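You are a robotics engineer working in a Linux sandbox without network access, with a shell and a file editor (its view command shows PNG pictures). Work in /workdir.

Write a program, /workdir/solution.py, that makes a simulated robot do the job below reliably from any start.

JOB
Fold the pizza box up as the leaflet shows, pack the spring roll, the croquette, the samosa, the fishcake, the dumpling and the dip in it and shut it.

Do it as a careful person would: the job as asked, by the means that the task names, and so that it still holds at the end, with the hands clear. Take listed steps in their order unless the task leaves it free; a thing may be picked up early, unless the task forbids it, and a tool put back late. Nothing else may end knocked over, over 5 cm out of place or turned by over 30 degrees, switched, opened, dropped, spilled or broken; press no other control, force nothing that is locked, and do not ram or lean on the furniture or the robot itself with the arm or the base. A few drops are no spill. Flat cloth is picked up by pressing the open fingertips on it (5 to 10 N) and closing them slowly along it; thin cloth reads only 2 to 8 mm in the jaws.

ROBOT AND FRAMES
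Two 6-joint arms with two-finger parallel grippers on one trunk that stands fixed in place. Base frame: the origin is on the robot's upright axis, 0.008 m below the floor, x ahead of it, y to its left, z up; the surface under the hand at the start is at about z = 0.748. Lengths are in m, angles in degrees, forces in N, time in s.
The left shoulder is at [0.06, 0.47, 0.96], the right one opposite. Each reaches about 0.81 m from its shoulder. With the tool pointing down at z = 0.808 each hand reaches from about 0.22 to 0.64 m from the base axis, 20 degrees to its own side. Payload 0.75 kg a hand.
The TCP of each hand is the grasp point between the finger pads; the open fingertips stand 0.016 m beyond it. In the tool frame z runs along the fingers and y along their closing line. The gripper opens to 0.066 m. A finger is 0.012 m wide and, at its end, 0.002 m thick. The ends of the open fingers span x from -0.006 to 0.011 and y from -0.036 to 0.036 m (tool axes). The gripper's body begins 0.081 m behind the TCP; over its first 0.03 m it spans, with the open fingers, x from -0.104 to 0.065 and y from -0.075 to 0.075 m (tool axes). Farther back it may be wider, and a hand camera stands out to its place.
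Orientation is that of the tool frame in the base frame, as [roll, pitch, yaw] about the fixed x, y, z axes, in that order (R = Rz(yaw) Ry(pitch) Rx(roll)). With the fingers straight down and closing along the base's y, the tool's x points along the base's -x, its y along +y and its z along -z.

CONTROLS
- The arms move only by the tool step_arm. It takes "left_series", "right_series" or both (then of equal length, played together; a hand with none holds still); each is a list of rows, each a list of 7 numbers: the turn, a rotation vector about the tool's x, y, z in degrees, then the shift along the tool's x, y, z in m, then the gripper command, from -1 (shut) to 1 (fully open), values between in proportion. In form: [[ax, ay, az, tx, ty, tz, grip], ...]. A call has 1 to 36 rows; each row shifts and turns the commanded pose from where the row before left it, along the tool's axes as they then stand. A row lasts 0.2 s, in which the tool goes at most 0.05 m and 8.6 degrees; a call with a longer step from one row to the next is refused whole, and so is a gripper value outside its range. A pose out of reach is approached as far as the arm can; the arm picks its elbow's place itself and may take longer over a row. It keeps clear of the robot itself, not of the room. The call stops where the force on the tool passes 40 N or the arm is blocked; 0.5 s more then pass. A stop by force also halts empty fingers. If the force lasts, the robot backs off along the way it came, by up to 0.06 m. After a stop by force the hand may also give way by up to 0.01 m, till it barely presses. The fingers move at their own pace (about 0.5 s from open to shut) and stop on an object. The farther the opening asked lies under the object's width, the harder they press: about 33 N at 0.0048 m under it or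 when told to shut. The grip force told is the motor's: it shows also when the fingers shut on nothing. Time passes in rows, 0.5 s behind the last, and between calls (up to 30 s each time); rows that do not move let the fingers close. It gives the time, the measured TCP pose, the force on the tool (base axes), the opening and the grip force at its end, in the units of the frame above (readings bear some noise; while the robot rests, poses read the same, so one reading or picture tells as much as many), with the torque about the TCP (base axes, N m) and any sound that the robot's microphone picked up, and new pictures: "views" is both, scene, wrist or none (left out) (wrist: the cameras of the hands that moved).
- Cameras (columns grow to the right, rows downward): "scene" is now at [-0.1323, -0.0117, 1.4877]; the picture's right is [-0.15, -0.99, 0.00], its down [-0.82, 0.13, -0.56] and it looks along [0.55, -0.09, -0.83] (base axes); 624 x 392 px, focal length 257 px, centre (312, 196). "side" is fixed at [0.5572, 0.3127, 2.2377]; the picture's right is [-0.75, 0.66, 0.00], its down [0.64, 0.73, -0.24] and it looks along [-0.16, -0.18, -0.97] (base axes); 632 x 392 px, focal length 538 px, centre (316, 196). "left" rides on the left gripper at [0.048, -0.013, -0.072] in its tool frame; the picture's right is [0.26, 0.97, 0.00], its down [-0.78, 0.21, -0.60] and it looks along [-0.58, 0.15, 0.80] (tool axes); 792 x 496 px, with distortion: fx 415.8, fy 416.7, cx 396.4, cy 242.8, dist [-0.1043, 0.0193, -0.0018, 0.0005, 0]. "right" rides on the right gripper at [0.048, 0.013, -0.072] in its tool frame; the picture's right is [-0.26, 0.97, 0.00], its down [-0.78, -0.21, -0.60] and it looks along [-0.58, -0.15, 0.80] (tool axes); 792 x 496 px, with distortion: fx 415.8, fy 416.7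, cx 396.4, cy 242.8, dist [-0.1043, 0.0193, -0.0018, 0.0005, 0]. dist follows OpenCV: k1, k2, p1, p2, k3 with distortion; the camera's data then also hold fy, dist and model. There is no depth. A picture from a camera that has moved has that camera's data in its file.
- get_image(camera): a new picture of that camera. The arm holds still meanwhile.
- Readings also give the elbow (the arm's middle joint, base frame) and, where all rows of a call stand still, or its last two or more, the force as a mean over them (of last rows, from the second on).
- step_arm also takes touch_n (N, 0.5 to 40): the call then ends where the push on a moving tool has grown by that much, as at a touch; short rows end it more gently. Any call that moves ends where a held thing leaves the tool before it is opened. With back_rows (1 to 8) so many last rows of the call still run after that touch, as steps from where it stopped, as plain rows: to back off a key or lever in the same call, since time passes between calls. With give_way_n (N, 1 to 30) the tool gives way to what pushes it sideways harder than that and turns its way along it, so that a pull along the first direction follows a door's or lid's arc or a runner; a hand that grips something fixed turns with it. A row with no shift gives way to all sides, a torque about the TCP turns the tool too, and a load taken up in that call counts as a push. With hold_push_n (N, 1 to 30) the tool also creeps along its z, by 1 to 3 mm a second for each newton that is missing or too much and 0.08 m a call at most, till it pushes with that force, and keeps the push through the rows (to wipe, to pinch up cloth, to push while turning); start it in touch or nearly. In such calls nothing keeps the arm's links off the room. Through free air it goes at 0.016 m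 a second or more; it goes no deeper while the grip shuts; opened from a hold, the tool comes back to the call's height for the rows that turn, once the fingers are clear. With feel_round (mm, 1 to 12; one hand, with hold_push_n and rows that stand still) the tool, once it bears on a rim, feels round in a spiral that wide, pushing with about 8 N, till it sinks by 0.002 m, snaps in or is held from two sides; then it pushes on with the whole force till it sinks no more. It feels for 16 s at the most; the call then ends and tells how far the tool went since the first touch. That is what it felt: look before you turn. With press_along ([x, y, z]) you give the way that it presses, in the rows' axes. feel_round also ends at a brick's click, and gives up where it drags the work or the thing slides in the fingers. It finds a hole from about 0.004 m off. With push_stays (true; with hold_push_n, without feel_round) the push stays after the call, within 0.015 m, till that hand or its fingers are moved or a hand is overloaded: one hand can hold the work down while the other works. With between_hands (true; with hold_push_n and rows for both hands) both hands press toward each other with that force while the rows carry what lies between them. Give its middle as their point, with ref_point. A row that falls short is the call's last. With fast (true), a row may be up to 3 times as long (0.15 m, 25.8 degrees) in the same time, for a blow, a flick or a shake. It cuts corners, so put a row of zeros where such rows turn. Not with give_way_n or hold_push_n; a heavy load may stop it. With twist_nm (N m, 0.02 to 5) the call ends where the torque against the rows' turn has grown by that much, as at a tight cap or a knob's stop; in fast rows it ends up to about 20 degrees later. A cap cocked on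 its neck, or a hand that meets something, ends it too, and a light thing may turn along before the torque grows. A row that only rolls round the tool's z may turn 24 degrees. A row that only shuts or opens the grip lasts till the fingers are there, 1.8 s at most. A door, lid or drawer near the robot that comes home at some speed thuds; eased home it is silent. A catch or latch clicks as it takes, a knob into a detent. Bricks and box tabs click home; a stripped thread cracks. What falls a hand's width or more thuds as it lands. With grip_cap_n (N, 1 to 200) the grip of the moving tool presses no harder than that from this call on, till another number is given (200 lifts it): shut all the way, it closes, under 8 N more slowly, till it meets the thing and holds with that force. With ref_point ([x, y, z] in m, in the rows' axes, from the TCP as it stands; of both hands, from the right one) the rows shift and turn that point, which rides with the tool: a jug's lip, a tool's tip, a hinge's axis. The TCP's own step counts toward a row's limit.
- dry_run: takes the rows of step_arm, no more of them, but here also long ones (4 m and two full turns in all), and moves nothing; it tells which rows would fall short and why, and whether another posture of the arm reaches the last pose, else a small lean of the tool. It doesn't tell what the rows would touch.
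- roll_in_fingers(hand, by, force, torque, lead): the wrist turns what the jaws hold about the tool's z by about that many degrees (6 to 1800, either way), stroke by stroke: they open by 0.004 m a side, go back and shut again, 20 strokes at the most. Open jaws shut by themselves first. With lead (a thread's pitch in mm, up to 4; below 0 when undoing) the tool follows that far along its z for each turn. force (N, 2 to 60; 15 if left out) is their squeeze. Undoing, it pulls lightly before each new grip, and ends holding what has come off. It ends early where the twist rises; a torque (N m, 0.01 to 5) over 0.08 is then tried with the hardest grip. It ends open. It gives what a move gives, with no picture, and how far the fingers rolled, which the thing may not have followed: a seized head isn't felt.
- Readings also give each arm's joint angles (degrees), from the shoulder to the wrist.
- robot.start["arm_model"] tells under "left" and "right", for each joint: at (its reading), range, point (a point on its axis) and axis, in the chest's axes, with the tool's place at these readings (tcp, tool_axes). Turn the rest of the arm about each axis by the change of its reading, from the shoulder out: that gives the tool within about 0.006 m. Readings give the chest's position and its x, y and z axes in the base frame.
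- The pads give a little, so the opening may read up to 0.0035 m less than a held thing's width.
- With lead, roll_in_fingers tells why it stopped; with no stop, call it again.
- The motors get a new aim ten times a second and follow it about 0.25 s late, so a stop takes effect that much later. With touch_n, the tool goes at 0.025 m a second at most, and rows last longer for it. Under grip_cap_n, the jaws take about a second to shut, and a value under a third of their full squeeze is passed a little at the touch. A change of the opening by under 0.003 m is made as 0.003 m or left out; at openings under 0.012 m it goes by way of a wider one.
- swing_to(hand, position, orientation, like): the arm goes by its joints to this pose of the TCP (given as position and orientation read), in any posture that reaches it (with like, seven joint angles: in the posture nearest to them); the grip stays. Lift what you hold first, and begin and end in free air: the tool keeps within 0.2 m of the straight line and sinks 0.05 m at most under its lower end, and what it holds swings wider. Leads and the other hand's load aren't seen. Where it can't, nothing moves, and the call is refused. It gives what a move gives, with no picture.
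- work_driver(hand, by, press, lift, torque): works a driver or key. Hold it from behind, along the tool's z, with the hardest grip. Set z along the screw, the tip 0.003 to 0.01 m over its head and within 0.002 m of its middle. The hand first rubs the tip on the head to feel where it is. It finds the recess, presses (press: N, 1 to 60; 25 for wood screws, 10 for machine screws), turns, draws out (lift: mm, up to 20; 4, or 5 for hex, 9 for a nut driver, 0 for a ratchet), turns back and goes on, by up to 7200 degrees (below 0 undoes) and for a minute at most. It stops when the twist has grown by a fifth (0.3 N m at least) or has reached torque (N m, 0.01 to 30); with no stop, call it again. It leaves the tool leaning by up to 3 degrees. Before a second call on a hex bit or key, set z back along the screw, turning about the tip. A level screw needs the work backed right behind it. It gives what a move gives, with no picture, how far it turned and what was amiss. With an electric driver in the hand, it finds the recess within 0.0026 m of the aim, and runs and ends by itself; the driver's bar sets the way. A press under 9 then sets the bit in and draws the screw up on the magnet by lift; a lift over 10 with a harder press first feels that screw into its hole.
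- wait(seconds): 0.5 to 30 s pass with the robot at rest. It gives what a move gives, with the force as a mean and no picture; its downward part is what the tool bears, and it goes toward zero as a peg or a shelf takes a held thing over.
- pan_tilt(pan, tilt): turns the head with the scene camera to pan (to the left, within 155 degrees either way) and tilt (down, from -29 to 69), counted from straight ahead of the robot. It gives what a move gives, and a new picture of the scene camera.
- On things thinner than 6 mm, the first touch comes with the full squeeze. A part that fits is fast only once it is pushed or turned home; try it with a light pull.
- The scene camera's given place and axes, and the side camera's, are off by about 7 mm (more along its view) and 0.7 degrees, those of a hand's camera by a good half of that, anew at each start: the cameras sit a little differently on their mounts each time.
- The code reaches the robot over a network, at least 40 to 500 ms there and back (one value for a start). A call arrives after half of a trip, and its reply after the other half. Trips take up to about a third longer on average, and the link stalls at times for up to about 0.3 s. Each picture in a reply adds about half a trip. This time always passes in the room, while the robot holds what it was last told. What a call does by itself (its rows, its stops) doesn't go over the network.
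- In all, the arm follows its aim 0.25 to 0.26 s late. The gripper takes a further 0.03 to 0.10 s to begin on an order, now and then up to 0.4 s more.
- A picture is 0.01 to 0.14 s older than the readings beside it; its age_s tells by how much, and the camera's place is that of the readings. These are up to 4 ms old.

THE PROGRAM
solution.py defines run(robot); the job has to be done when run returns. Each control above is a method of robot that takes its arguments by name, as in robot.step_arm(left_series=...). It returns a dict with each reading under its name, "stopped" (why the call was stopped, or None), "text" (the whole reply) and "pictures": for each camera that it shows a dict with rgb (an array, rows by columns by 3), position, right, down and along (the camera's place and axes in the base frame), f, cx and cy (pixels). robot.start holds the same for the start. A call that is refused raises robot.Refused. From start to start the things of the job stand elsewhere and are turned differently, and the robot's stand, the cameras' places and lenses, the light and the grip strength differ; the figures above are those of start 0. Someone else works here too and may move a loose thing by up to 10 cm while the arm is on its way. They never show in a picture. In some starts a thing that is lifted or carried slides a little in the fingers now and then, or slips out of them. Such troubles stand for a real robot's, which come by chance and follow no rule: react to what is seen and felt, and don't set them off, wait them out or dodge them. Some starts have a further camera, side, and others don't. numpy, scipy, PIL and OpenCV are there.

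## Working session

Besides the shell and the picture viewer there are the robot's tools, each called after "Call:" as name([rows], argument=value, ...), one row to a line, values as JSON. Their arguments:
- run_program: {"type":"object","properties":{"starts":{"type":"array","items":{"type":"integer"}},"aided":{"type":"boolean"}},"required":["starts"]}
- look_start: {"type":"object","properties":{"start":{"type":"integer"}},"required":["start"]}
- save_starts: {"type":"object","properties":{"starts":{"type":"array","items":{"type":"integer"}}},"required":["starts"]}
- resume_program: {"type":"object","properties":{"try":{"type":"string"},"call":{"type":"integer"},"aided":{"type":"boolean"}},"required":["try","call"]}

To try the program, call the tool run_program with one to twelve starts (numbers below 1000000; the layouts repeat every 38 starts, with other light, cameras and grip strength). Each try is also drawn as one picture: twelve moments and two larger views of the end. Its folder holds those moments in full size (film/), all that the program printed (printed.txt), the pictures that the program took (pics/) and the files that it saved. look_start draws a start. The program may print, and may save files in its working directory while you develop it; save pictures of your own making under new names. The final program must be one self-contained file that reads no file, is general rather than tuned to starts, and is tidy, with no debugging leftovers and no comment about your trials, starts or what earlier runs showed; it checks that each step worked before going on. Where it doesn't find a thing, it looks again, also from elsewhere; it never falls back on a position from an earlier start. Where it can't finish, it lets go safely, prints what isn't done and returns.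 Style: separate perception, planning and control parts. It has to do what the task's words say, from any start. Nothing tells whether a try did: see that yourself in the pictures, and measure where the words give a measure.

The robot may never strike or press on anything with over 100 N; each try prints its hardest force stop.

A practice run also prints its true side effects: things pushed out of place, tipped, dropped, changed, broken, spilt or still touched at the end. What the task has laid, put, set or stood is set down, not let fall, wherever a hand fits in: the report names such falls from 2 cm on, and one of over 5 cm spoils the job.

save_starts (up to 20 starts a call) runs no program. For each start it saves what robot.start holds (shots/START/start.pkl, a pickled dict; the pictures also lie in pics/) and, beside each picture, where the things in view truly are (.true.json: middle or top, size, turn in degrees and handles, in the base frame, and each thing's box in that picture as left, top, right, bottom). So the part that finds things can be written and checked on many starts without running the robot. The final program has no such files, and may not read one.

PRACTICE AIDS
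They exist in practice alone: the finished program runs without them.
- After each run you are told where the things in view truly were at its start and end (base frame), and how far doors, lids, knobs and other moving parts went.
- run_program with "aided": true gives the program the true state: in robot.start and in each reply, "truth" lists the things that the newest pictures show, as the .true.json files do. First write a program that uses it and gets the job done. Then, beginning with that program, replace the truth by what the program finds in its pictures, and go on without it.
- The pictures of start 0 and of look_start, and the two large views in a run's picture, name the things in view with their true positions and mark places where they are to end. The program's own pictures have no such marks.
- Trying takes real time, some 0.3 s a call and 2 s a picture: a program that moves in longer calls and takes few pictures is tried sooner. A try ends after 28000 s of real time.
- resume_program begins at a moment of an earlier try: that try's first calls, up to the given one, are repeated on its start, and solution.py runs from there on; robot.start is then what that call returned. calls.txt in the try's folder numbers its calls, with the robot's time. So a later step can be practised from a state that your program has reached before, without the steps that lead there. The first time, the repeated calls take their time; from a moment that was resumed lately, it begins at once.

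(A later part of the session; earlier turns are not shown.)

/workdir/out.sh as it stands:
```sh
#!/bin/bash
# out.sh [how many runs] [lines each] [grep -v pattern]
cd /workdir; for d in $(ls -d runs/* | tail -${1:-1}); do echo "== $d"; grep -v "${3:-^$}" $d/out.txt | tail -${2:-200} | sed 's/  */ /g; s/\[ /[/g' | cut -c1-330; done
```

```bash
cd /workdir; cat src/d_plan.py
```

```text
# ===========================================================================
# Planning: hand poses against the box
# ===========================================================================
# A spin of 1 or -1 picks one of the two ways round that the hand can take the same grip.

def pry_pose(name, along, spin, box, inside, height, lean, gap):
    """One fingertip stands so far inside a crease; the other reaches out over the panel and is raised by the lean."""
    return (Box(box.frame).crease(name, 0) @ shift(-inside, along, height) @ turn(-Y, lean) @ shift(gap / 2)
            @ axes(-Z, spin * Y))


def grip_pose(name, along, pitch, spin, box, angle, radius, back=0.0):
    """The jaws lie on both faces of a panel folded by the angle; the fingers point at the crease, less the pitch."""
    return box.crease(name, angle) @ shift(radius, along) @ turn(Z, pitch) @ shift(back) @ axes(-X, spin * Y)


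def poke_pose(x, roll, box, y, z, lean, offset=0.0):
    """The hand leans toward the front about a point of the box frame; the jaws' middle lies the offset behind it."""
    return box.frame @ shift(x, y, z) @ turn(X, lean) @ shift(y=offset) @ turn(Z, roll) @ DOWN


def slope_of(box, name):
    """By how much a panel rises from its crease."""
    outward, flat = box.crease(name, box.angles[name])[:3, 0], Box(box.frame).crease(name, 0)[:3, 0]
    return np.degrees(np.arctan2(outward[2], outward @ flat))


SIGHT = 18  # degrees off the fingers' direction at which a hand's camera has its clearest view


def viewpoint(target, heading, tilt, distance):
    """Hand pose from which its camera looks at the target."""
    return (shift(*target) @ turn(Z, heading) @ turn(-Y, tilt + SIGHT) @ shift(z=distance) @ turn(Y, SIGHT) @ DOWN
            @ shift(*-place(CAMERA_MOUNT["left"]) * (1, 0, 1)))


def rest_pose(side, target):
    """Hand pose out of the other arm's way, with the target in sight."""
    spot = SHOULDER[side] + (0.23, -0.04 * SIGN[side], 0.08)
    x, y, z = target - spot - 0.09 * Z
    heading, tilt = np.degrees([np.arctan2(y, x), np.arctan2(np.hypot(x, y), -z)])
    return flat_pose(*spot, heading) @ turn(-Y, np.clip(tilt - SIGHT, 0, 35)) @ DOWN


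SURVEY_POSES = {"left": [flat_pose(x, y, 1.04, yaw) @ DOWN for x, y, yaw in
                         ((0.3, 0.2, 0), (0.34, 0.28, 60), (0.3, 0.42, 0), (0.34, 0.45, -90))],
                "right": [flat_pose(x, y, 1.04, yaw) @ DOWN for x, y, yaw in
                          ((0.26, -0.16, 0), (0.29, -0.35, 40), (0.39, -0.36, 90))]}


# ===========================================================================
# Planning: the ways in which each piece of work can be done
# ===========================================================================
# A task is a list of options. An option is a tuple of ways that are all needed, the working hand's first.

BLANK = Box(SAME)
SIDES = ("near side", "far side")
EARS = ("near front ear", "far front ear", "near back ear", "far back ear")
WINGS = ("far wing", "near wing")
FRONT = ("front wall", "wall top", "inner wall")
TRAY = BLANK.folded(dict.fromkeys(SIDES + EARS + FRONT, 90))
PRESS_DEPTH = 0.02  # how far below the fingertips the command of a pressing hand lies


class Way:
    """One hand's part in a task.

    It has a pose function and, in the box frame, key poses (the first in free air) and points that the card sweeps.
    A hand that holds the box still does so at the second key pose, pressing down with some newtons.
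    """

    def __init__(self, side, pose, keys, gap, cost=0.0, sweep=(), press=0):
        self.side, self.pose, self.keys, self.gap, self.cost, self.press = side, pose, np.array(keys), gap, cost, press
        self.sweep = np.reshape(sweep, (-1, 3))


def sweep_of(box, name, angles):
    """Points that the card passes through as a crease is folded."""
    return np.vstack([apply(box.folded({name: np.array(angles)}).panel_frame(part), at_height(PANELS[part].outline, 0))
                      .reshape(-1, 3) for part in carried_by([name])])


def side_by_side(works, holds):
    """Those pairs of a working and a holding way whose hands keep clear of each other."""
    def apart(work, hold):
        spans = hand_balls(work.keys, work.gap)[:, :, None] - hand_balls(hold.keys[1], hold.gap)
        return (np.linalg.norm(spans, axis=-1) - HAND_BALLS[:, 3] - HAND_BALLS[:, 3:]).min()

    return [(work, hold) for work, hold in product(works, holds) if work.side != hold.side and apart(work, hold) > 0.015]


@cache
def pry_task(name):
    options = []
    for side, along, spin in product(HANDS, [0] if name in FRONT else (0, -0.04, 0.04, -0.07, 0.07), (1, -1)):
        pose = partial(pry_pose, name, along, spin)
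        keys = pose(BLANK, 0.012, [0.06, -0.008, -PRESS_DEPTH, -PRESS_DEPTH], [0, -5, 0, 30], FULL_GAP)
        options.append((Way(side, pose, keys, FULL_GAP, 2 * abs(along), sweep_of(BLANK, name, [30])),))
    return options


@cache
def side_fold_task(name):
    options = []
    for side, along, pitch, spin in product(HANDS, (0, -0.05, 0.05), (0, -20, 20), (1, -1)):
        pose = partial(grip_pose, name, along, pitch, spin)
        keys = [*shift(0.015 * SIGN[name.split()[0]]) @ pose(BLANK, 90, [0.075, 0.008]), *pose(BLANK, [75, 110, 143], 0.03)]
        options.append((Way(side, pose, keys, FULL_GAP, abs(along) + abs(pitch) / 200),))
    return options


@cache
def carry_ways(name):
    ways = []
    for side, along, pitch, spin in product(HANDS, (0, -0.05, 0.05), (0, -30, 30), (1, -1)):
        pose = partial(grip_pose, name, along, pitch, spin)
        ways.append(Way(side, pose, pose(BLANK, 88, 0.025, [0.055, 0]), 0.045, abs(along) + abs(pitch) / 300))
    return ways


@cache
def pin_ways():
    """Ways to hold the blank still by pressing on a part that lies flat."""
    ways = []
    for side, y, lean in (("right", -0.125, 50), ("right", -0.135, 30), ("right", -0.19, 45), ("right", -0.2, 25),
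                          ("left", 0.2, -25), ("left", 0.3, 0)):
        for x, roll in product((-0.07, 0, 0.07), (0, 90, 180, 270)):
            pose = partial(poke_pose, x, roll, y=y, lean=lean)
            ways.append(Way(side, pose, pose(BLANK, z=[0.05, 0, -0.01]), 0.0, press=8))
    return ways


def twist_ways(box, name, sides, radius, height, slants, angles):
    """Ways to grip an upright panel from above, at a height over the middle of its crease, and turn it."""
    up = PANELS[name].crease[:3, 1] @ PANELS[PANELS[name].parent].crease[:3, 0]
    ways = []
    for side, (rank, slant), spin in product(sides, enumerate(slants), (1, -1)):
        pose = partial(grip_pose, name, up * height, up * (90 - slant), spin, radius=radius)
        ways.append(Way(side, pose, [pose(box, angles[0], back=0.045), *pose(box, np.linspace(*angles, 7))], 0.035, rank / 20))
    return ways


@cache
def ear_task(name, start=0):
    return side_by_side(twist_ways(TRAY, name, HANDS, 0.04, 0.005, [0], (start, 160)), pin_ways())


def poke_ways(side, xs, rolls, keys, gap, press=0):
    poses = [partial(poke_pose, x, roll) for x, roll in product(xs, rolls)]
    return [Way(side, pose, [pose(BLANK, *key) for key in keys], gap, press=press) for pose in poses]


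@cache
def slide_ways():
    keys = [(0.07, 0.07, 0), (0.07, -0.008, 0)]
    return [way for side in HANDS for way in poke_ways(side, (0, -0.04, 0.04), (0, 180), keys, FULL_GAP)]


@cache
def front_task():
    """The right hand rolls the front over while the left one pins the floor; then the left one pinches it home."""
    wedges = poke_ways("right", [-0.065], [0], [(-0.22, 0.05, 28), (-0.22, 0.005, 28), (-0.071, 0.053, 40, -0.025)], 0.0)
    pins = poke_ways("left", [0], (90, 270), [(0.04, z, 0) for z in (0.07, 0, -0.01)], FULL_GAP, press=10)
    return list(product(wedges, pins, [option[0] for option in seat_task()]))


@cache
def seat_task():
    pinches = poke_ways("left", [0.07], [0], [(-0.09, 0.085, 0), (-0.103, 0.006, 0)], 0.055)
    return list(product(pinches, poke_ways("right", [-0.065], [0], [(-0.102, z, 40) for z in (0.08, 0.035)], 0.0)))


@cache
def tray_ways():
    """Ways for the right hand to hold the tray down by a side while the lid is worked on."""
    ways = []
    for name, pitch, spin in product(SIDES, (35, 25, 45), (1, -1)):
        s = SIGN[name.split()[0]]
        pose = partial(grip_pose, name, -0.05 * s, -pitch * s, spin)
        keys = [*pose(BLANK, 90, 0.03, [0.08, 0]), pose(BLANK, 90, 0.015)]
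        ways.append(Way("right", pose, keys, 0.04, abs(pitch - 35) / 100, press=15))
    return ways


def lid_at(box, wall, lid):
    return box.folded({"back wall": wall, "lid": lid})


def flap_task(states, sweep):
    """Options to lead the lid by its flap through states of back wall, lid and flap angles."""
    wall, lid, flap = np.transpose([states[0], *states, states[-1]])
    works = []
    for along, pitch, spin in product((0, -0.04, 0.04), (0, -15, 15), (1, -1)):
        pose = partial(grip_pose, "lid flap", along, pitch, spin, radius=0.025)
        keys = pose(lid_at(TRAY, wall, lid), flap, back=np.r_[0.045, np.zeros(len(states)), 0.045])
        works.append(Way("left", pose, keys, 0.04, 2 * abs(along) + abs(pitch) / 150, sweep))
    return list(product(works, tray_ways()))


LID_LIFT = [(0, 0, 55), (20, 0, 55), (75, 0, 0), (88, 5, 0), (40, 62, 10), (42, 35, 15)]


@cache
def lid_lift_task():
    return flap_task(LID_LIFT, sweep_of(TRAY, "back wall", [6, 12, 25, 50, 90]))


@cache
def wing_task(name, wall=42, lid=35):
    return list(product(twist_ways(lid_at(TRAY, wall, lid), name, ["left"], 0.034, 0.055, (15, 10, 5, 0, -10), (0, 160)),
                        tray_ways()))


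@cache
def flap_fold_task(wall=42, lid=35, flap=20):
    return flap_task([(wall, lid, flap), (3, 25, 90), (3, 25, 142), (25, 30, 88)], ())


@cache
def closing_task():
    """The left hand pushes the lid over from behind while the right one stops the box and tucks the flap in."""
    pushes = [(0.35, 0.1, -60), (0.11, 0.19, -60), (0.29, 0.16, -60), (0.29, 0.03, -48), (0.17, 0.013, -48),
              (0.11, 0.036, -66, -0.033), (0.11, 0.036, -22, -0.033)]
    stops = [(-0.125, 0.1, 50), (-0.122, 0.042, 50), (-0.075, 0.05, 50)]
    return list(product(poke_ways("left", [0], (0, 180), pushes, 0.0), poke_ways("right", [0], (0, 180), stops, 0.0)))


def folds_left(box):
    """The folding tasks that the box still needs, in their order."""
    needs = [(task(name), name, angle) for name in SIDES for task, angle in ((pry_task, 40), (side_fold_task, 68))]
    needs += [(ear_task(name), name, 60) for name in EARS]
    needs += [(pry_task("inner wall"), "wall top", 27), (front_task(), "front wall", 70)]
    if box.angles["lid"] < 10:
        needs += [(pry_task("lid flap"), "lid flap", 35), (lid_lift_task(), "lid", 10)]
    needs += [(wing_task(name), name, 60) for name in WINGS] + [(flap_fold_task(), "lid flap", 70)]
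    return [task for task, name, angle in needs if box.angles[name] < angle]


# ===========================================================================
# Planning: choosing ways, places for the box and routes for the arms
# ===========================================================================

def joint_margin(q):
    return np.minimum(q - JOINT_LOW, JOINT_HIGH - q).min(-1)


def joint_line(start, goal):
    return np.linspace(start, goal, int(np.max(abs(goal - start) / (3.5, 3.5, 5, 6, 6, 6))) + 2)[1:]


class Planner:
    """Rates poses by their ease: 1 with room to spare, 0 at the limit of the joints or of the free space."""

    def __init__(self, world, calibration):
        self.world, self.calibration = world, calibration

    def things(self):
        """What stands on the table besides the box, each with the distance to keep from it."""
        world = self.world
        return [(LEAFLET.at(world.leaflet), 0.015), (BOARD.at(world.board), 0.004)] + [
            (FOOD_SOLIDS[name].at(frame), 0.006) for name, frame in world.foods.items()]

    @staticmethod
    def clearance(balls, things):
        """How much room an arm has to spare; its upper arm may come near the robot's body."""
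        lower = len(BALL_RADII) - len(LINK_SHARES)
        spare = [(solid.distance(balls) - BALL_RADII).min(-1) - margin for solid, margin in things]
        spare += [(solid.distance(balls) - BALL_RADII)[..., :lower].min(-1) - 0.016 for solid in ROBOT_BODY]
        return np.min(spare, axis=0)

    def ease(self, side, poses, gap, things):
        q = joints_for(side, poses)
        return np.minimum(np.minimum(joint_margin(q - self.calibration.offsets[side]) / 10, 1),
                          self.clearance(arm_balls(side, q, gap), things) / 0.02)

    def on_map(self, layer, points):
        return map_coordinates(self.world.table_map[layer], np.moveaxis(TABLE_GRID.cells(points), -1, 0), order=1, cval=-1)

    def card_room(self, points):
        """How far the card is from touching something."""
        solids = [*ROBOT_BODY, LEAFLET.at(self.world.leaflet), BOARD.at(self.world.board @ shift(z=0.02))]
        return np.min([solid.distance(points).min(-1) for solid in solids], axis=0)

    def way_ease(self, way, frames):
        poses = frames[:, None] @ way.keys
        q = joints_for(way.side, poses)
        ease = np.minimum(joint_margin(q - self.calibration.offsets[way.side]).min(1) / 10, 1)
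        ease[abs(np.diff(q, axis=1)).max((1, 2)) > 170] = -1
        able = ease > 0
        if able.any():
            poses = poses[able]
            limits = [self.ease(way.side, poses, way.gap, self.things()).min(1)]
            limits += list((self.on_map(0, place(poses[:, way.keys[:, 2, 3] < 0])).T - way.gap / 2) / 0.02)
            if len(way.sweep):
                limits.append((self.card_room(apply(frames[able], way.sweep)) - 0.004) / 0.015)
            ease[able] = np.min(limits, axis=0)
        return ease

    def rate(self, task, frames):
        """The merit of each option with the box at each frame; it is negative where the option can't be done."""
        eases = {way: self.way_ease(way, frames) for way in set().union(*task)}
        return np.array([np.min([eases[way] for way in option], axis=0) * (1 - sum(way.cost for way in option))
                         for option in task])

    def choose(self, task, held=None):
        """The best option with the box where it is, if possible one that keeps the held way; None without any."""
        merits = self.rate(task, self.world.box.frame[None])[:, 0]
        best = np.argmax(merits + [held in option and merit > 0.2 for option, merit in zip(task, merits)])
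        return task[best] if merits[best] > 0.12 else None

    def box_room(self, frames):
        """How much room the box has to spare at each frame."""
        box = self.world.box.placed(SAME)
        rim = np.flatnonzero(RIM_PARTS < len(PANELS))[::4]
        outline = np.vstack([moved(box.frames[RIM_PARTS[rim]], RIM_POINTS[rim]), sweep_of(box, "floor", [0])])
        outline = apply(frames, outline[(abs(outline[:, 0]) > 0.09) | (abs(outline[:, 1]) > 0.1)])
        floor = apply(frames, at_height(0.8 * PANELS["floor"].outline, 0))
        return np.min([self.card_room(outline) - 0.012, self.on_map(1, outline).min(-1) - 0.012,
                       self.on_map(0, floor).min(-1)], axis=0)

    def find_move(self, tasks, ways, yaws):
        """Where to put the box for the first task and for as many of the following as may be, and the way to move it."""
        now = self.world.box.frame
        x, y, yaw = np.reshape(np.meshgrid(np.arange(0.25, 0.6, 0.012), np.arange(-0.2, 0.45, 0.025), yaws), (3, -1))
        frames = flat_pose(x, y, now[2, 3], yaw)
        steps = np.column_stack([x - now[0, 3], y - now[1, 3], yaw - yaw_of(now)])
        scores = -2 * np.hypot(steps[:, 0], steps[:, 1]) - abs(steps[:, 2]) / 200
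        merit = np.clip(0.5 + self.box_room(frames) / 0.02, 0, 1)
        merit[merit < 0.5] = 0
        for rank, task in enumerate(tasks):
            able = merit > 0.2
            if not able.any():
                break
            merit[able] = np.minimum(merit[able], self.rate(task, frames[able]).max(0))
            scores += np.where(merit > 0.2, np.minimum(merit, 0.7) * (1 if rank else 3), 0 if rank else -np.inf)
        even = np.linspace(0, 1, 11)
        early, late = np.minimum(2 * even, 1), np.maximum(2 * even - 1, 0)
        timings = [(even, even, even), *product((late, early), (early, late), (even, early, late))]
        for best, timing in product(np.argsort(-scores)[:min(np.isfinite(scores).sum(), 100)], timings):
            dx, dy, turned = steps[best, :, None] * timing
            path = shift(dx, dy) @ now @ turn(Z, turned)
            room = self.box_room(path)
            if room.min() > min(room[0], -0.002) - 0.002:
                merits = self.rate([(way,) for way in ways], path).min(1)
                if merits.max() > 0.12:
                    return ways[merits.argmax()], path
        raise Setback("there is no place to which the box can be moved for the next fold")

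    def route(self, side, start, goal, gap, other_balls):
        """Joint angles from start to goal that keep the arm clear of everything."""
        table = Solid(np.array([[0, 0, 1, -self.world.table_height]]))
        things = [(solid, 0) for solid in [table, *self.world.box.solids, *[solid for solid, _ in self.things()]]]

        def room(q):
            balls = arm_balls(side, q, gap)
            spans = cdist(balls.reshape(-1, 3), other_balls).reshape(*balls.shape[:-1], -1)
            return np.minimum(self.clearance(balls, things), ((spans - BALL_RADII).min(-1) - BALL_RADII).min(-1))

        ends = np.array([start, goal])
        end_room = room(ends).min()
        if room(joint_line(start, goal)).min() > min(0.03, end_room - 0.001):
            return joint_line(start, goal)
        raised = joints_for(side, shift(z=[0.03, 0.07, 0.12, 0.2, 0.3])[:, None] @ forward(side, ends)).reshape(-1, 6)
        drawn_in = [np.r_[q[0], bend, q[3:]] for q in ends for bend in ((-20, 90), (-10, 60), (-25, 120))]
        nodes = np.vstack([ends, raised[joint_margin(raised) > 0], drawn_in])
        costs, least = np.zeros((2, len(nodes), len(nodes)))
        for i, j in combinations(range(len(nodes)), 2):
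            rooms = room(joint_line(nodes[i], nodes[j]))
            costs[i, j] = np.sum(1 + (np.maximum(0.04 - rooms, 0) / 0.012) ** 4)
            least[i, j] = least[j, i] = rooms.min()
        _, toward_goal = shortest_path(costs, directed=False, indices=1, return_predecessors=True)
        path, node = [], 0
        while node != 1:
            if least[node, toward_goal[node]] < min(0.004, end_room) - 0.003:
                raise Setback(f"the {side} arm has no free route")
            path += list(joint_line(nodes[node], nodes[toward_goal[node]]))
            node = toward_goal[node]
        return path

    def viewpoints(self, side, targets, distance):
        """Joint angles at which a hand's camera looks at one of the targets from free space."""
        heading, tilt = np.reshape(np.meshgrid(np.arange(0, 360, 30), [-15, 5, 25]), (2, -1))
        poses = np.concatenate([viewpoint(target, heading, tilt, distance) for target in targets])
        things = self.things() + [(solid, 0.02) for solid in self.world.box.solids]
        return joints_for(side, poses[self.ease(side, poses, FULL_GAP, things) > 0.9])


def most_varied(stances, taken, count):
    """Picks joint angles that differ as much as can be from those taken and from each other."""
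    picked = []
    while len(picked) < min(count, len(stances)):
        weights = np.array([1.5, 1.5, 1, 1.5, 1.5, 0.5])
        picked.append(stances[cdist(stances * weights, (taken + picked) * weights).min(1).argmax()])
    return picked
```

```bash
cd /workdir; cat src/e_arm.py src/f_bench.py
```

```text
# ===========================================================================
# Control: the arms
# ===========================================================================

JOINT_STIFFNESS = np.array([80, 220, 200, 80, 100, 20])  # N m a radian
MOST_ROWS = 36


class Rig:
    """The robot's arms and cameras, and its newest readings."""

    def __init__(self, robot):
        self.robot, self.reply, self.calibration = robot, robot.start, Calibration()
        self.arms = {side: Arm(self, side) for side in HANDS}
        self.sounds = []

    def call(self, control, **arguments):
        try:
            reply = getattr(self.robot, control)(**arguments)
        except self.robot.Refused as refusal:
            raise Setback(f"the robot refused {control}: {refusal}") from refusal
        self.sounds += re.findall(r"\w+", reply.get("heard", ""))
        return reply

    def wait(self, seconds):
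        self.reply = self.call("wait", seconds=seconds)

    def views(self, cameras):
        self.wait(0.5)
        return [View(self.reply | self.call("get_image", camera=camera), camera, self.calibration) for camera in cameras]


class Arm:
    """Moves the true fingertips of one soft arm, allowing for sag, friction and wanted forces."""

    def __init__(self, rig, side):
        self.rig, self.side = rig, side
        self.trim = np.zeros(6)  # what is left of the following error, learnt on the way
        self.heading = np.zeros(6)  # the way each joint last turned, from -1 to 1
        self.force, self.finger = np.zeros(3), 0
        self.gap_asked = FULL_GAP
        self.goal = self.read()  # joint angles as they should read
        self.command = forward(side, self.goal + self.give(self.goal)[0]) @ inverse(TIP)
        if np.linalg.norm(step_of(DOWN @ self.command)[:3]) < 3:
            self.command[:3, :3] = DOWN[:3, :3]

    def read(self):
        return read_joints(self.rig.reply, self.side)

    @property
    def offsets(self):
        return self.rig.calibration.offsets[self.side]

    @property
    def joints(self):
        return self.goal + self.offsets

    @property
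    def aim(self):
        return forward(self.side, self.joints)

    @property
    def hand(self):
        return forward(self.side, self.read() + self.offsets)

    @property
    def gap(self):
        return self.rig.reply[f"{self.side}_finger_gap"]

    @property
    def balls(self):
        return arm_balls(self.side, self.joints, self.gap)

    def fingertip(self, finger):
        return place(self.hand @ shift(y=finger * self.gap / 2))

    def finger_toward(self, direction):
        return np.sign(self.aim[:3, 1] @ direction)

    def give(self, q):
        """Lead that each joint needs against the arm's weight, and against its friction."""
        elbow, wrist, hand = arm_chain(self.side, q)
        load = (8.7 * elbow + 8.9 * wrist + 2.9 * place(hand) - 20.5 * SHOULDER[self.side]) @ turn(Z, q[0])[:3, 0]
        return np.array([0, 0.4 - 0.24 * load, -0.3, 0, 0, 0]), np.array([0.33, 0.11 * abs(load), 0.42, 0.05, 0.07, 0.3])

    def rows_to(self, q):
        """Rows that bring the read joint angles to q while the fingertips exert the present force."""
        self.heading = np.clip(self.heading + (q - self.goal) / 0.25, -1, 1)
        self.goal = q
        sag, friction = self.give(q)
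        lead = friction * self.heading
        if self.force.any():
            points = place(forward(self.side, q + np.eye(7, 6) / 100) @ shift(y=self.finger * self.gap / 2))
            push = np.degrees((points[:6] - points[6]) @ self.force / np.radians(0.01) / JOINT_STIFFNESS)
            lead = push + np.where(lead * push < 0, lead * np.exp(-(push / friction) ** 2), lead)
        rows = []
        for pose in between(self.command, forward(self.side, q + sag + lead + self.trim) @ inverse(TIP), 0.049, 8.5):
            rows.append([*step_of(inverse(self.command) @ pose).tolist(), 2 * self.gap_asked / FULL_GAP - 1])
            self.command = pose
        return rows

    def follow(self, path, gap=None, squeeze=None, push=None, finger=None):
        """Goes through true joint angles.

        The jaws go to the gap with the squeeze (N) at most. The push (N, base axes) is built up on the way,
        at the finger on that side of the tool's y axis or, with 0, at both. What is left out stays as it was.
        """
        self.gap_asked = self.gap_asked if gap is None else float(np.clip(gap, 0, FULL_GAP))
        self.finger = self.finger if finger is None else finger
        options = {} if squeeze is None else {"grip_cap_n": float(squeeze)}
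        steps = list(zip(path, np.linspace(self.force, self.force if push is None else push, len(path) + 1)[1:]))
        while steps:
            rows, sources = [], []
            for i, (q, self.force) in enumerate(steps):
                rows += self.rows_to(q - self.offsets)
                sources += [i] * (len(rows) - len(sources))
                if len(rows) > MOST_ROWS - 4:
                    break
            self.rig.reply = reply = self.rig.call("step_arm", **{f"{self.side}_series": rows}, **options)
            trouble = reply["stopped"] or "".join(text for name, text in reply.items() if "out of reach" in name)
            if not trouble:
                steps = steps[sources[-1] + 1:]
                continue
            self.take_stock()
            if "left the tool" not in trouble:
                self.force = np.zeros(3)
                raise Setback(f"the {self.side} arm was held up: {trouble}")
            steps = steps[sources[min(int(re.search(r"row (\d+)", trouble)[1]), len(rows)) - 1]:]

    def take_stock(self):
        """After a stop the robot commands the pose that it measures."""
        self.goal = self.read()
        self.command = forward(self.side, self.goal) @ inverse(TIP)
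        self.trim = np.zeros(6)

    def move(self, *poses, metres=0.02, degrees=5, **options):
        """Goes straight from pose to pose, by at most the given metres and degrees a row."""
        steps = [step for pair in zip((self.aim, *poses), poses) for step in between(*pair, metres, degrees)]
        path = joints_for(self.side, np.array(steps))
        if joint_margin(path - self.offsets).min() < -4:
            raise Setback(f"a pose is out of the {self.side} arm's reach")
        self.follow(path, **options)

    def back_off(self, distance, **options):
        self.move(self.aim @ shift(z=-distance), **options)

    def stay(self, rows=3, **options):
        self.follow([self.joints] * rows, **options)

    def settle(self, within=0.001):
        """Takes up the following error in free air."""
        for _ in range(4):
            if np.linalg.norm(place(self.hand) - place(self.aim)) < within:
                return
            lag = self.goal - self.read()
            self.trim += lag * [0.8, 0.8, 0.8, 0.5, 0.5, 0.5]
            self.heading = np.clip(self.heading + lag / 0.15, -1, 1)
            self.stay(1)

    def shut(self, squeeze):
        """Closes the jaws till they come to rest."""
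        for _ in range(6):
            before = self.gap
            self.stay(4, gap=0, squeeze=squeeze)
            if self.gap < CARD or self.gap > before - 0.0005:
                return

    def grip_card(self):
        self.shut(25)
        if not 0.0008 < self.gap < 0.012:
            raise Setback(f"the {self.side} hand missed the card")

    def let_go(self, gap):
        """Stops pushing before the jaws open, so that the fingers neither jump nor drag."""
        if self.force.any():
            self.move(*[shift(z=0.003) @ self.aim] * 2, push=0)
        self.stay(gap=gap)


# ===========================================================================
# Control: looking, travelling, holding and moving the box
# ===========================================================================

class Bench:
    """The robot at the table, with what it knows of the things there."""

    def __init__(self, robot):
        self.rig = Rig(robot)
        self.arms = self.rig.arms
        self.world = self.planner = None
        self.held = None  # the way in which a hand now holds the box still
        self.seen_at = None  # the readings at the last look

    @property
    def box(self):
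        return self.world.box

    def expect(self, angles):
        self.world.box = self.box.folded(angles)

    def survey(self):
        """Finds the things from high up, then calibrates arms and cameras on close views of them."""
        rig, views = self.rig, []
        for side in reversed(HANDS):
            arm = self.arms[side]
            for q in joints_for(side, np.array(SURVEY_POSES[side])):
                arm.follow(joint_line(arm.joints, q), gap=FULL_GAP)
                views += rig.views([side])
        views += rig.views(["scene"])
        fingers = {side: match_fingers([view for view in views if view.camera == side]) for side in HANDS}
        for view in views:
            view.hidden = view.robot_mask()
        learn_table_colour(views)
        world = find_things(views, TABLE_GUESS)
        learn_table_colour(views, world)
        world = calibrate(views, fingers, world, (40, 30, 20, 10))
        self.adopt(calibrate(views, fingers, find_things(views, world.table_height), (15, 10, 6)))
        close_views = []
        for side in HANDS:
            arm = self.arms[side]
            targets = [place(self.world.board), *apply(self.box.frame, [(x, y, 0) for x in (-0.07, 0.07) for y in (-0.13, 0.15)])]
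            stances = self.planner.viewpoints(side, targets[side == "left":], 0.22)
            for q in sorted(most_varied(stances, [arm.joints], 5), key=lambda q: -q[5] * SIGN[side]):
                self.travel(arm, forward(side, q))
                close_views += rig.views([side])
            self.rest(arm)
        self.adopt(calibrate(views + close_views, fingers, self.world, (30, 15, 8, 5)))
        learn_table_colour(views, self.world)
        self.world.table_map = map_table(views, self.world)
        self.world.foods = find_foods([view for view in views if view.camera != "left"], FOODS, place(self.world.board),
                                      0.16, self.world.table_height + BOARD_HEIGHT)

    def adopt(self, world):
        self.world, self.planner = world, Planner(world, self.rig.calibration)

    def travel(self, arm, pose, gap=None):
        route = self.planner.route(arm.side, arm.joints, joints_for(arm.side, pose), max(arm.gap, gap or 0),
                                   self.arms[OTHER[arm.side]].balls)
        arm.follow(route, gap=gap)

    def rest(self, arm):
        pose = rest_pose(arm.side, place(self.box.frame))
        if np.linalg.norm(place(pose) - place(arm.aim)) > 0.005:
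            self.travel(arm, pose, FULL_GAP)

    def look(self, arm, ranges=None, roam=True):
        """Finds the box anew, and the angles of the creases in ranges; in doubt the arm looks from elsewhere."""
        ranges = ranges or {}
        views, stances = self.rig.views([arm.side, OTHER[arm.side], "scene"]), [arm.joints]
        while True:
            try:
                self.world.box, self.seen_at = track_box(views, self.world, ranges), self.rig.reply
                return
            except Setback:
                targets = [place(self.box.crease(name, 0)) for name in ranges] or [place(self.box.frame)]
                fresh = most_varied(self.planner.viewpoints(arm.side, targets, 0.28), stances, 1)
                if not roam or not fresh or len(stances) > 3:
                    raise
            stances += fresh
            self.travel(arm, forward(arm.side, stances[-1]), FULL_GAP)
            views = self.rig.views([arm.side, "scene"]) + [view for view in views if view.camera in HANDS]

    def hover(self, way):
        """Brings a hand to the start of a way and looks from there; tells whether the box was where it was expected."""
        arm, expected = self.arms[way.side], self.box.frame @ way.keys[0]
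        if self.seen_at is not self.rig.reply or not is_near(arm.aim, expected):
            self.travel(arm, expected, way.gap)
            self.look(arm)
            if not is_near(self.box.frame @ way.keys[0], expected):
                return False
            if not is_near(arm.aim, expected):
                self.travel(arm, expected, way.gap)
        return True

    def get_ready(self, task):
        """Brings the box to where the task can be done and the hands to their starts; gives the option chosen."""
        for _ in range(6):
            option = self.planner.choose(task, self.held)
            if option is None:
                self.move_box([task, *folds_left(self.box)])
                continue
            work, hold = option[0], next((way for way in option if way.press), None)
            if hold is not self.held:
                self.release_hold()
            if hold is None:
                self.rest(self.arms[OTHER[work.side]])
            if (hold is self.held or self.take_hold(hold)) and self.hover(work):
                return option
        raise Setback("the box did not stay where it was needed")

    def take_hold(self, way):
        arm = self.arms[way.side]
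        self.rest(self.arms[OTHER[way.side]])
        if not self.hover(way):
            return False
        start, pose = self.box.frame @ way.keys[:2]
        arm.move(start, pose @ shift(z=-0.008), gap=way.gap)
        arm.settle(0.002)
        arm.move(pose, metres=0.004)
        if way.gap < FULL_GAP:
            arm.shut(200)
        arm.stay(push=-way.press * Z, finger=0)
        self.held = way
        return True

    def release_hold(self):
        if self.held:
            way, self.held = self.held, None
            arm = self.arms[way.side]
            arm.let_go(way.gap)
            arm.move(arm.aim @ inverse(way.keys[1]) @ way.keys[0])

    def grip_side(self, way, radius):
        """Grips a side from above, standing it up if it leans out; gives the radius at which it is held."""
        arm, name = self.arms[way.side], way.pose.args[0]
        outward = self.box.crease(name, self.box.angles[name])[:3, 0] * (1, 1, 0)
        aside = shift(*outward * WALL_HEIGHT / 2)
        radius = radius if self.box.angles[name] > 60 else 0.009
        arm.move(*aside @ way.pose(self.box, 90, radius, [0.07 - radius] * 2), gap=0.03 + 0.06 * np.linalg.norm(outward))
        arm.move(aside @ way.pose(self.box, 90, radius))
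        arm.settle(0.002)
        arm.move(way.pose(self.box, 90, radius), metres=0.004, gap=0, squeeze=15)
        arm.grip_card()
        return radius

    def move_box(self, tasks):
        """Slides the box to a place that suits the tasks: by a side if one stands, else by pressing on the blank."""
        self.release_hold()
        sides = [name for name in SIDES if self.box.angles[name] > 40]
        ways = [way for name in sides for way in carry_ways(name)] or slide_ways()
        way, path = self.planner.find_move(tasks, ways, range(-48, 49, 8) if sides else [yaw_of(self.box.frame)])
        arm = self.arms[way.side]
        self.rest(self.arms[OTHER[way.side]])
        if not self.hover(way):
            return
        if sides:
            self.grip_side(way, 0.025)
        else:
            arm.move(way.pose(self.box, 0.07, 0.01, 0), way.pose(self.box, 0.07, 0, 0), gap=way.gap)
            arm.stay(push=-6 * Z, finger=0)
        grip = inverse(self.box.frame) @ arm.aim
        arm.move(*path[1:] @ grip, metres=0.01, degrees=2.5)
        self.world.box = self.box.placed(path[-1])
        if sides:
            arm.settle(0.002)
        arm.let_go(max(arm.gap, 0.03))
        arm.move(path[-1] @ way.keys[0])
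        self.look(arm, {name: (20, 100) for name in sides if self.box.angles["front wall"] < 70})
```

```bash
cd /workdir; cat src/g_fold.py src/y_run.py src/z_dev.py; cat dev/cl.py dev/lk.py dev/ed.py
```

```text
# ===========================================================================
# Control: folding the tray
# ===========================================================================

def level_on_table(arm, pose, gap, pin, push):
    """Presses one fingertip on the card and holds the other a hair above the table; gives their height and lean."""
    arm.move(pose(0.005, -5.5, gap), metres=0.005)
    arm.stay(push=-10 * Z, finger=-pin)
    table = arm.fingertip(-pin)[2]
    arm.move(*[pose(CARD / 2, 0, gap)] * 3, degrees=3, push=push, finger=pin)
    height, lean = arm.fingertip(pin)[2] - pose(0, 0, gap)[2, 3], 0
    for _ in range(4):
        excess = arm.fingertip(-pin)[2] - table - 0.0005
        if abs(excess) < 0.0003:
            break
        lean -= np.degrees(excess / gap)
        arm.move(*[pose(height, lean, gap)] * 3)
    return height, lean


def pry_once(bench, name, way):
    """One fingertip pins the card by the crease; the other presses on the panel's edge and lifts it as the hand leans."""
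    arm, angle = bench.arms[way.side], slope_of(bench.box, name)
    flat, outward = angle < 8, Box(bench.box.frame).crease(name, 0)[:3, 0]
    span = PANELS[name].width * np.cos(np.radians(angle)) + CARD / 2 * np.sin(np.radians(angle))
    inside = min(0.062 - span, 0.015 if angle < 20 else FULL_GAP)
    gap = min(FULL_GAP, inside + span + 0.005)
    pose, pin = partial(way.pose, bench.box, inside), arm.finger_toward(-outward)
    leans = np.arange(30, 40, 2)
    most = max(leans[bench.planner.ease(way.side, pose(-PRESS_DEPTH, leans, gap), gap, bench.planner.things()) > 0], default=28)

    def push(lean):
        return -np.interp(lean, (15, 30), (20 if flat else 17, 14)) * Z - 5 * flat * outward

    height, lean = CARD / 2, -5.5 if flat else -1
    arm.move(pose(0.05, lean, gap), pose(0.0135, lean, gap), gap=gap)
    arm.settle()
    if flat:
        height, lean = level_on_table(arm, pose, gap, pin, push(0))
    else:
        arm.move(pose(height, lean, gap), metres=0.005)
        arm.stay(push=push(0), finger=pin)
    arm.move(*[pose(height, lean, gap - 0.005)] * 3, gap=gap - 0.013, squeeze=18 if flat else 10)
    for lean in np.linspace(lean, most, 5)[1:]:
        arm.move(pose(height, lean, arm.gap - 0.001), degrees=3, gap=arm.gap - 0.007, push=push(lean),
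                 squeeze=np.interp(lean, (17, 30), (18, 14)) if flat else 9)
    arm.move(pose(height + 0.003, lean, arm.gap + 0.002), gap=arm.gap + 0.002, push=0)
    arm.move(pose(height + 0.003, lean, FULL_GAP), metres=0.005, gap=FULL_GAP)
    arm.move(bench.box.frame @ way.keys[0])


def pry_up(bench, name, enough):
    """Lifts a flat panel off the table; each time its crease keeps a little more of the bend."""
    crease = "wall top" if name == "inner wall" else name
    for _ in range(8):
        if slope_of(bench.box, name) > enough:
            return
        way, = bench.get_ready(pry_task(name))
        pry_once(bench, name, way)
        bench.look(bench.arms[way.side], {crease: (0, 90)})
    raise Setback(f"the {name} would not come up")


def overfold(arm, pose, start, top, seconds):
    """Card springs back, so a crease is held well beyond square for a while."""
    arm.move(*pose(np.linspace(start, top, int((top - start) / 6) + 2)), degrees=8)
    arm.rig.wait(seconds)
    arm.move(*pose(np.linspace(top, 93, 10)), degrees=8)
    arm.let_go(0.03)
    arm.back_off(0.045)


def fold_sides(bench):
    def readiness(name):
        return bench.box.angles[name] + bench.planner.rate(pry_task(name), bench.box.frame[None]).max()

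    for name in sorted(SIDES, key=readiness, reverse=True):
        for _ in attempts(lambda: bench.box.angles[name] > 72, f"the {name} does not stand"):
            pry_up(bench, name, 40)
            way, = bench.get_ready(side_fold_task(name))
            arm, pose = bench.arms[way.side], partial(way.pose, bench.box)
            radius = bench.grip_side(way, 0.03)
            if radius < 0.03:
                arm.move(*pose([125, 80], radius), degrees=4)
                arm.stay(2, gap=0.02)
                arm.move(pose(78, 0.03), metres=0.006)
                arm.grip_card()
            overfold(arm, partial(pose, radius=0.03), 90, 143, 20)
            bench.expect({name: 85})
            bench.look(arm, {name: (20, 110)})


def fold_ears(bench):
    for name in EARS:
        side = PANELS[name].parent
        for _ in attempts(lambda: bench.box.angles[name] > (84 if "back" in name else 75), f"the {name} does not stay in"):
            way, _ = bench.get_ready(ear_task(name, round(bench.box.angles[name], -1)))
            arm, angle = bench.arms[way.side], bench.box.angles[name]
            arm.move(*way.pose(bench.box, angle, back=[0.04, 0]), gap=way.gap)
            arm.settle()
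            arm.grip_card()
            overfold(arm, partial(way.pose, bench.box.folded({side: 88})), angle, 160, 20)
            bench.expect({name: 90})
            bench.look(arm, {side: (60, 110), name: (0, 130)})


# ===========================================================================
# Control: the whole job
# ===========================================================================

def attempts(is_done, complaint, count=3):
    """Counts off attempts till the work is done."""
    for attempt in range(count):
        if is_done():
            return
        yield attempt
    if not is_done():
        raise Setback(complaint)


STEPS = [("find the things", Bench.survey), ("fold the sides up", fold_sides), ("fold the ears in", fold_ears)]

# ---- development harness ----
import pickle, builtins, time, traceback, sys
np.set_printoptions(precision=3, suppress=True, linewidth=200)
class Log:
    def __init__(s,robot):
        s.robot=robot; s.log=[]; s.start=robot.start; s.Refused=robot.Refused; s.T={}; s.age={}; s.add('start',{},robot.start)
    def add(s,n,k,r):
        s.log.append((n,k,{a:(b if a!='pictures' else {c:{x:y for x,y in p.items() if x!='rgb'} for c,p in b.items()}) for a,b in r.items() if a!='text'}))
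        for c,p in r.get('pictures',{}).items():
            p['file']='c%04d_%s.jpg'%(s.n(),c); cv2.imwrite(p['file'],p['rgb'][...,::-1],[cv2.IMWRITE_JPEG_QUALITY,95,cv2.IMWRITE_JPEG_SAMPLING_FACTOR,cv2.IMWRITE_JPEG_SAMPLING_FACTOR_444])
        if n=='step_arm': s.T={}
        for t in r.get('truth',[]) if r.get('pictures') else []: s.T[t['name'].replace('pizza box ','').replace('left','near').replace('right','far').replace('lid wing','wing')]=t
        if r.get('stopped'): dbg('STOPPED',r['stopped'][:110])
        if r.get('heard'): dbg('HEARD',r['heard'])
    def n(s): return len(s.log)-1+CALL0
    def __getattr__(s,n):
        if n.startswith('__'): raise AttributeError(n)
        def f(**k):
            r=getattr(s.robot,n)(**k); s.add(n,k,r); return r
        return f
def dbg(*a): builtins.print('[%d]'%LOG.n() if LOG else '',*a,file=OUT or sys.stdout,flush=True)
def short(n): return ''.join(w[0] for w in n.split())+('g' if 'wing' in n else '')
def mm(v): return ' '.join(str(int(round(1e3*x))) for x in np.ravel(v))
class _P(pickle.Pickler):
    def persistent_id(s,o):
        if o is LOG and o is not None: return 'LOG'
        if (isinstance(o,type) or type(o) is type(dbg)) and globals().get(o.__name__) is o and o.__module__==Log.__module__: return o.__name__
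class _U(pickle.Unpickler):
    def persistent_load(s,i): return globals()[i]
def dump(name,state):
    with open(name,'wb') as f: _P(f).dump(state)
def load(name): return _U(open(name,'rb')).load()
def checkpoint(name,state): dump('ck_%s.pkl'%name.replace(' ','_'),(LOG.n(),state)); dbg('CK',name,'t=%d real=%d'%(state.rig.reply['clock'],time.time()-T0))
def light(v): return dict(camera=v.camera,joints=v.joints,gaps=v.gaps,picture={k:x for k,x in v.picture.items() if k!='rgb'})
def box_report(b,names=()):
    T=LOG.T; t=T.get('pizza box'); s='box %s y%.1f'%(mm(place(b.frame)[:2]),yaw_of(b.frame))
    if t: s+=' err %s %.1f t%g'%(mm(place(b.frame)-t['centre']),yaw_of(b.frame)-t['yaw'],t['tilt'])
    for n in PANELS:
        tv=T.get(n,{}).get('now')
        if n in names or (tv is not None and abs(tv-b.angles[n])>6): s+=' %s%s=%d'%('' if n in names else '!',short(n),round(b.angles[n]))+('' if tv is None else '/%d'%round(tv))
    return s
LOOKS=[]
def wrap(owner,name,after):
    get,put=(owner.__getitem__,owner.__setitem__) if isinstance(owner,dict) else (partial(getattr,owner),partial(setattr,owner)); f=get(name)
    def g(*a,**k):
        try: r=f(*a,**k)
        except Setback as e:
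            if LOG: after(e,*a,**k)
            raise
        if LOG: after(r,*a,**k)
        return r
    put(name,g)
def _track(r,views,world,ranges,*a,**k):
    bad=isinstance(r,Setback); LOOKS.append(dict(n=LOG.n(),views=[light(v) for v in views],frame=world.box.frame,angles=world.box.angles,ranges=ranges,truth=dict(LOG.T),result=None if bad else (r.frame,r.angles)))
    dbg('look',len(LOOKS)-1,*(('FAIL',r,box_report(world.box,ranges)) if bad else (box_report(r,ranges),)))
def _survey(r,b):
    if isinstance(r,Setback): return
    c=b.rig.calibration; T={t['name']:t for n,k,x in LOG.log for t in x.get('truth',[])}; LOG.T={'pizza box':T['pizza box']} if T else {}
    dbg('survey',box_report(b.box),'leaf',mm(place(b.world.leaflet)[:2]),round(yaw_of(b.world.leaflet)),'off',*[o.round(1) for o in c.offsets.values()],*[n[:2]+(str(round(1e3*np.linalg.norm((place(F)-T[n]['centre'])[:2]))) if n in T else '') for n,F in b.world.foods.items()])
def _cal(r,views,*a): dump('survey.pkl',[light(v) for v in views])
wrap(globals(),'track_box',_track); wrap(globals(),'calibrate',_cal); wrap(globals(),'find_things',_cal); wrap(Bench,'survey',_survey)
def wayname(w): return w.side[0]+str([round(float(x),3) if not isinstance(x,str) else short(x) for x in w.pose.args]+[float(x) for x in w.pose.keywords.values()]).replace(' ','').replace("'",'').replace('.0,',',').replace('.0]',']')
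wrap(Planner,'find_move',lambda r,*a:dbg('MOVE',*((r,) if isinstance(r,Setback) else (wayname(r[0]),'to',mm(place(r[1][-1])[:2]),round(yaw_of(r[1][-1]))))))
wrap(Bench,'get_ready',lambda r,*a:isinstance(r,Setback) or dbg('ready',*[wayname(w) for w in r]))
wrap(Arm,'grip_card',lambda r,a:0.0012<a.gap<0.003 or dbg('grip gap',a.gap))
STEPS[0]=(STEPS[0][0],lambda b:b.survey())
def steps(job,a,b=99):
    for i,(text,action) in list(enumerate(STEPS))[a:b]: action(job); checkpoint(str(i),job)
LOG=OUT=None; CALL0=0; T0=time.time()
def run(robot):
    global LOG,OUT,CALL0,T0
    OUT=open('out.txt','w'); LOG=Log(robot); T0=time.time()
    if RESUME: CALL0,job=load(RESUME)
    else: job=Bench(LOG)
    try: main(job)
    except Exception as e: dbg('EXC',[(f.name,f.lineno) for f in traceback.extract_tb(e.__traceback__) if f.name!='g'][2:],repr(e))
    finally: pickle.dump(LOG.log,open('log.pkl','wb')); dump('looks.pkl',(job.rig.calibration,job.world,LOOKS)); checkpoint('end',job)
exec(open('/workdir/dev/lib.py').read())
d=rundir(sys.argv[1]); L=pickle.load(open(d+'/log.pkl','rb')); cal,w,looks=load(d+'/looks.pkl'); n0=load(d+'/ck_end.pkl')[0]-len(L)+1; a,b=int(sys.argv[2]),int(sys.argv[3])
for i in range(a,b+1):
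    n,k,r=L[i-n0]
    if n!='step_arm': continue
    F=([l['result'][0] for l in looks if l['n']<=i and l['result']] or [looks[0]['frame']])[-1]
    for h in HANDS:
        if h+'_series' in k:
            R=np.array(k[h+'_series']); q=read_joints(r,h); H=inverse(F)@forward(h,q+cal.offsets[h]); g=r[h+'_finger_gap']; T=apply(H,[(0,g/2,0),(0,-g/2,0)])*1e3
            print(i,h[0],len(R),'%.0f,%.0f,%.1f|%.0f,%.0f,%.1f'%tuple(T.ravel()),'F%d,%d,%d'%tuple(r[h+'_wrist_force']),'g%.1f/%.0f f%.0f'%(g*1e3,(R[-1,6]+1)*33,r[h+'_finger_force']),*(q.round().astype(int) if i==a or len(sys.argv)>4 else ()),(r['stopped'] or '')[:40])
exec(open('/workdir/dev/lib.py').read())
d=rundir(sys.argv[1]); cal,w,looks=load(d+'/looks.pkl'); ims=[]; sc=float(sys.argv[2])
for i in sys.argv[3:]:
    i,_,c=i.partition(':'); l=looks[int(i)]; w.box=Box(*(l['result'] or (l['frame'],l['angles'])))
    ims+=[overlay(revive(d,v,cal),w,names=PANELS,scale=sc) for k,v in enumerate(l['views']) if not c or str(k) in c]
sheet(ims,min(3,len(ims)))
import sys,glob
def rep(old,new,count=1):
    hits=[f for f in glob.glob('/workdir/src/*.py') if old in open(f).read()]
    assert len(hits)==1,(old[:70],hits); s=open(hits[0]).read(); assert count==0 or s.count(old)==count,(old[:70],s.count(old)); open(hits[0],'w').write(s.replace(old,new))
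def span(a,b,new):
    hits=[f for f in glob.glob('/workdir/src/*.py') if a in open(f).read()]
    assert len(hits)==1,(a,hits); s=open(hits[0]).read(); assert s.count(a)==1,a; i=s.index(a); j=s.index(b,i+len(a)) if b else len(s); open(hits[0],'w').write(s[:i]+new+s[j:])
```

```bash
cd /workdir; cat dev/lib.py; cat /tmp/main.py; ./out.sh 2 60; nproc; free -g
```

```text
import pickle,json,glob,sys,time,os
for f in sorted(glob.glob('/workdir/src/[a-y]_*.py')): exec(compile(open(f).read(),f,'exec'))
np.set_printoptions(precision=3,suppress=True,linewidth=200)
def things(s):
    T={}
    for f in glob.glob(f'/workdir/shots/{s}/pics/*.true.json'):
        for t in json.load(open(f))['things']: T[t['name']]=t
    return T
def overlay(view,world,eye=None,names=PARTS,scale=1.0):
    eye=view.eye if eye is None else eye; im=np.clip(view.colour[...,::-1]*view.calibration.gains[view.camera][::-1]*190,0,255).astype(np.uint8).copy(); im[view.hidden,0]=110
    e=match_edges(view,eye,world,names,0.002,3); uv=view.project(moved(part_frames(world)[e.parts],e.points),eye); im=cv2.resize(im,None,fx=scale,fy=scale,interpolation=cv2.INTER_AREA)
    for p,w in zip((uv+0.5)*scale-0.5,e.weights): cv2.circle(im,np.int32(p*16).tolist(),20,(0,0,255) if w==0 else (0,255,0) if w==1 else (255,255,0),-1,16,4)
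    return im
def sheet(ims,cols,out='/tmp/m.png',labels=None):
    h=max(i.shape[0] for i in ims);w=max(i.shape[1] for i in ims); S=np.zeros((h*((len(ims)+cols-1)//cols),w*cols,3),np.uint8)
    for k,i in enumerate(ims):
        S[k//cols*h:,k%cols*w:][:i.shape[0],:i.shape[1]]=i
        if labels: cv2.putText(S,str(labels[k]),(k%cols*w+3,k//cols*h+14),0,0.5,(0,255,255),1,16)
    cv2.imwrite(out,S)
exec(compile(open('/workdir/src/z_dev.py').read(),'/workdir/src/z_dev.py','exec'))
def rundir(n): return sorted(glob.glob(f'/workdir/runs/{n}*'))[0] if '_' not in str(n) else '/workdir/runs/%s_start%s'%tuple(n.split('_'))
def revive(d,l,cal):
    v=View.__new__(View); v.camera=l['camera']; v.calibration=cal; v.picture=l['picture']|{'rgb':cv2.imread(d+'/'+l['picture']['file'])[...,::-1]}; v.joints=l['joints']; v.gaps=l['gaps']; v.hidden=v.robot_mask()
    colour=cv2.GaussianBlur(v.picture["rgb"].astype(np.float32),(0,0),1.0)+3; v.colour=colour/np.percentile(colour[...,0][~v.hidden],80); return v
def offline_world(s):
    f,b,l,m,foods=pickle.load(open('/workdir/dev/worlds.pkl','rb'))[s]; w=World(Box(f),b,l); w.table_map=m; w.foods=foods; return w
def plan_pic(w,boxes,k=0.75):
    im=np.uint8(np.dstack([w.table_map[0]>0,w.table_map[1]>0,w.table_map[0]>0])*200).copy(); P=lambda F,o:[np.int32(TABLE_GRID.cells(apply(F,at_height(o,0)))[:,::-1])]
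    im[:45]//=2; cv2.fillPoly(im,P(w.board,BOARD_OUTLINE),(150,80,30)); cv2.fillPoly(im,P(w.leaflet,rectangle(.0965,.21)+(.0965,0)),(0,200,255))
    for n,F in w.foods.items(): cv2.fillPoly(im,P(F,FOODS[n].outline),(255,255,255))
    for b,c in zip(boxes,[(0,0,0),(0,0,255),(255,0,0),(255,0,255),(0,120,0),(0,120,120)]*3):
        for n,F in zip(PANELS,b.frames): cv2.polylines(im,P(F,PANELS[n].outline),True,c)
    return cv2.resize(im[::-1,::-1][30:,40:340],None,fx=k,fy=k,interpolation=cv2.INTER_AREA)
def main(job): steps(job,0,2+1)
== runs/059_start10
[63] look 0 box 254 245 y1.7 err 1 -2 0 -0.3 t0
[63] ready l[fs,0,1]
[84] 18 0.0005 5 z0.6 [0.2 g60.2 f15][8.0 g60.0 f14][13.2 g59.6 f13][17.4 g59.3 f12][17.4 g59.2 f13][17.4 g59.2 f12][17.4 g59.2 f13]
[92] look 1 box 260 242 y3.0 err 0 -2 0 -0.0 t0 fs=4/4
[106] 12 0.0005 0 z0.3 [0.3 g60.0 f11][8.0 g59.5 f10][13.3 g59.1 f10][17.5 g58.7 f10][17.5 g58.7 f10][17.5 g58.7 f10][17.5 g58.7 f10]
[114] look 2 box 258 242 y2.9 err 1 -2 0 -0.1 t0 fs=7/7
[129] 18 -0.0003 5 z0.1 [0.5 g60.9 f17][8.1 g58.2 f11][13.5 g57.8 f10][17.2 g57.4 f9][17.2 g57.4 f9][17.2 g57.4 f9][17.1 g57.4 f9]
[137] look 3 box 249 242 y3.0 err 1 -2 0 -0.0 t0 fs=9/9
[157] 12 -0.0003 0 z-0.3 [0.1 g59.5 f11][8.4 g58.8 f11][13.2 g58.4 f10][17.0 g58.0 f8][17.0 g58.0 f8][17.0 g58.0 f8][17.0 g58.0 f8]
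[165] look 4 box 245 244 y2.9 err 1 -2 0 -0.1 t0 fs=10/10
[181] 8 -0.0003 0 z-0.3 [-0.3 g63.3 f6][7.9 g62.4 f6][13.3 g61.7 f7][17.3 g61.1 f6][17.4 g61.1 f6][17.5 g61.1 f6][17.5 g61.1 f6]
[189] look 5 box 241 244 y2.8 err 1 -2 0 -0.2 t0 fs=11/12
[204] 12 -0.001 0 z-0.2 [0.0 g55.2 f6][8.0 g54.6 f4][12.7 g54.2 f3][16.3 g53.9 f2][16.3 g53.9 f2][16.3 g53.9 f2][16.3 g53.9 f2]
[212] look 6 box 237 244 y2.9 err 1 -2 0 -0.1 t0 fs=12/12
[227] 18 0.0005 0 z0.6 [0.2 g59.4 f13][8.0 g58.7 f12][13.1 g58.1 f11][17.0 g57.5 f9][17.1 g57.4 f9][17.2 g57.4 f9][17.2 g57.4 f9]
[235] look 7 box 235 244 y3.0 err 1 -3 0 0.0 t0 fs=15/16
[249] 12 0.0012 0 z1.1 [0.8 g58.5 f11][7.8 g57.8 f9][12.8 g57.1 f8][16.5 g56.6 f7][16.5 g56.6 f7][16.5 g56.6 f7][16.5 g56.6 f7]
[257] look 8 box 231 246 y3.2 err 0 -1 0 0.2 t0 fs=16/17
[257] CK end t=301 real=232
== runs/060_start10
[63] look 0 box 254 245 y1.7 err 1 -2 0 -0.3 t0
[63] ready l[fs,0,1]
[73] 14 0.0003 0 z0.4 [0.1 g61.1 f13 F16][9.3 g38.1 f0 F20]0.0
[80] look 1 box 267 244 y2.8 err 0 -2 0 -0.2 t0 fs=0/0
[91] 14 0.0003 0 z0.6 [0.9 g60.7 f13 F16][8.2 g31.5 f0 F18]0.0
[98] look 2 box 283 244 y3.9 err 1 -2 0 -0.1 t0 fs=0/0
[112] 14 0.0003 0 z-0.0 [0.8 g60.8 f13 F16][13.7 g60.2 f12 F18]14.8[11.2 g29.1 f0 F12]0.1
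[119] look 3 box 290 246 y3.8 err 1 -2 0 -0.2 t0 fs=0/0
[120] CK end t=173 real=69
2
               total        used        free      shared  buff/cache   available
Mem:               3           0           3           0           0           3
Swap:              0           0           0
```

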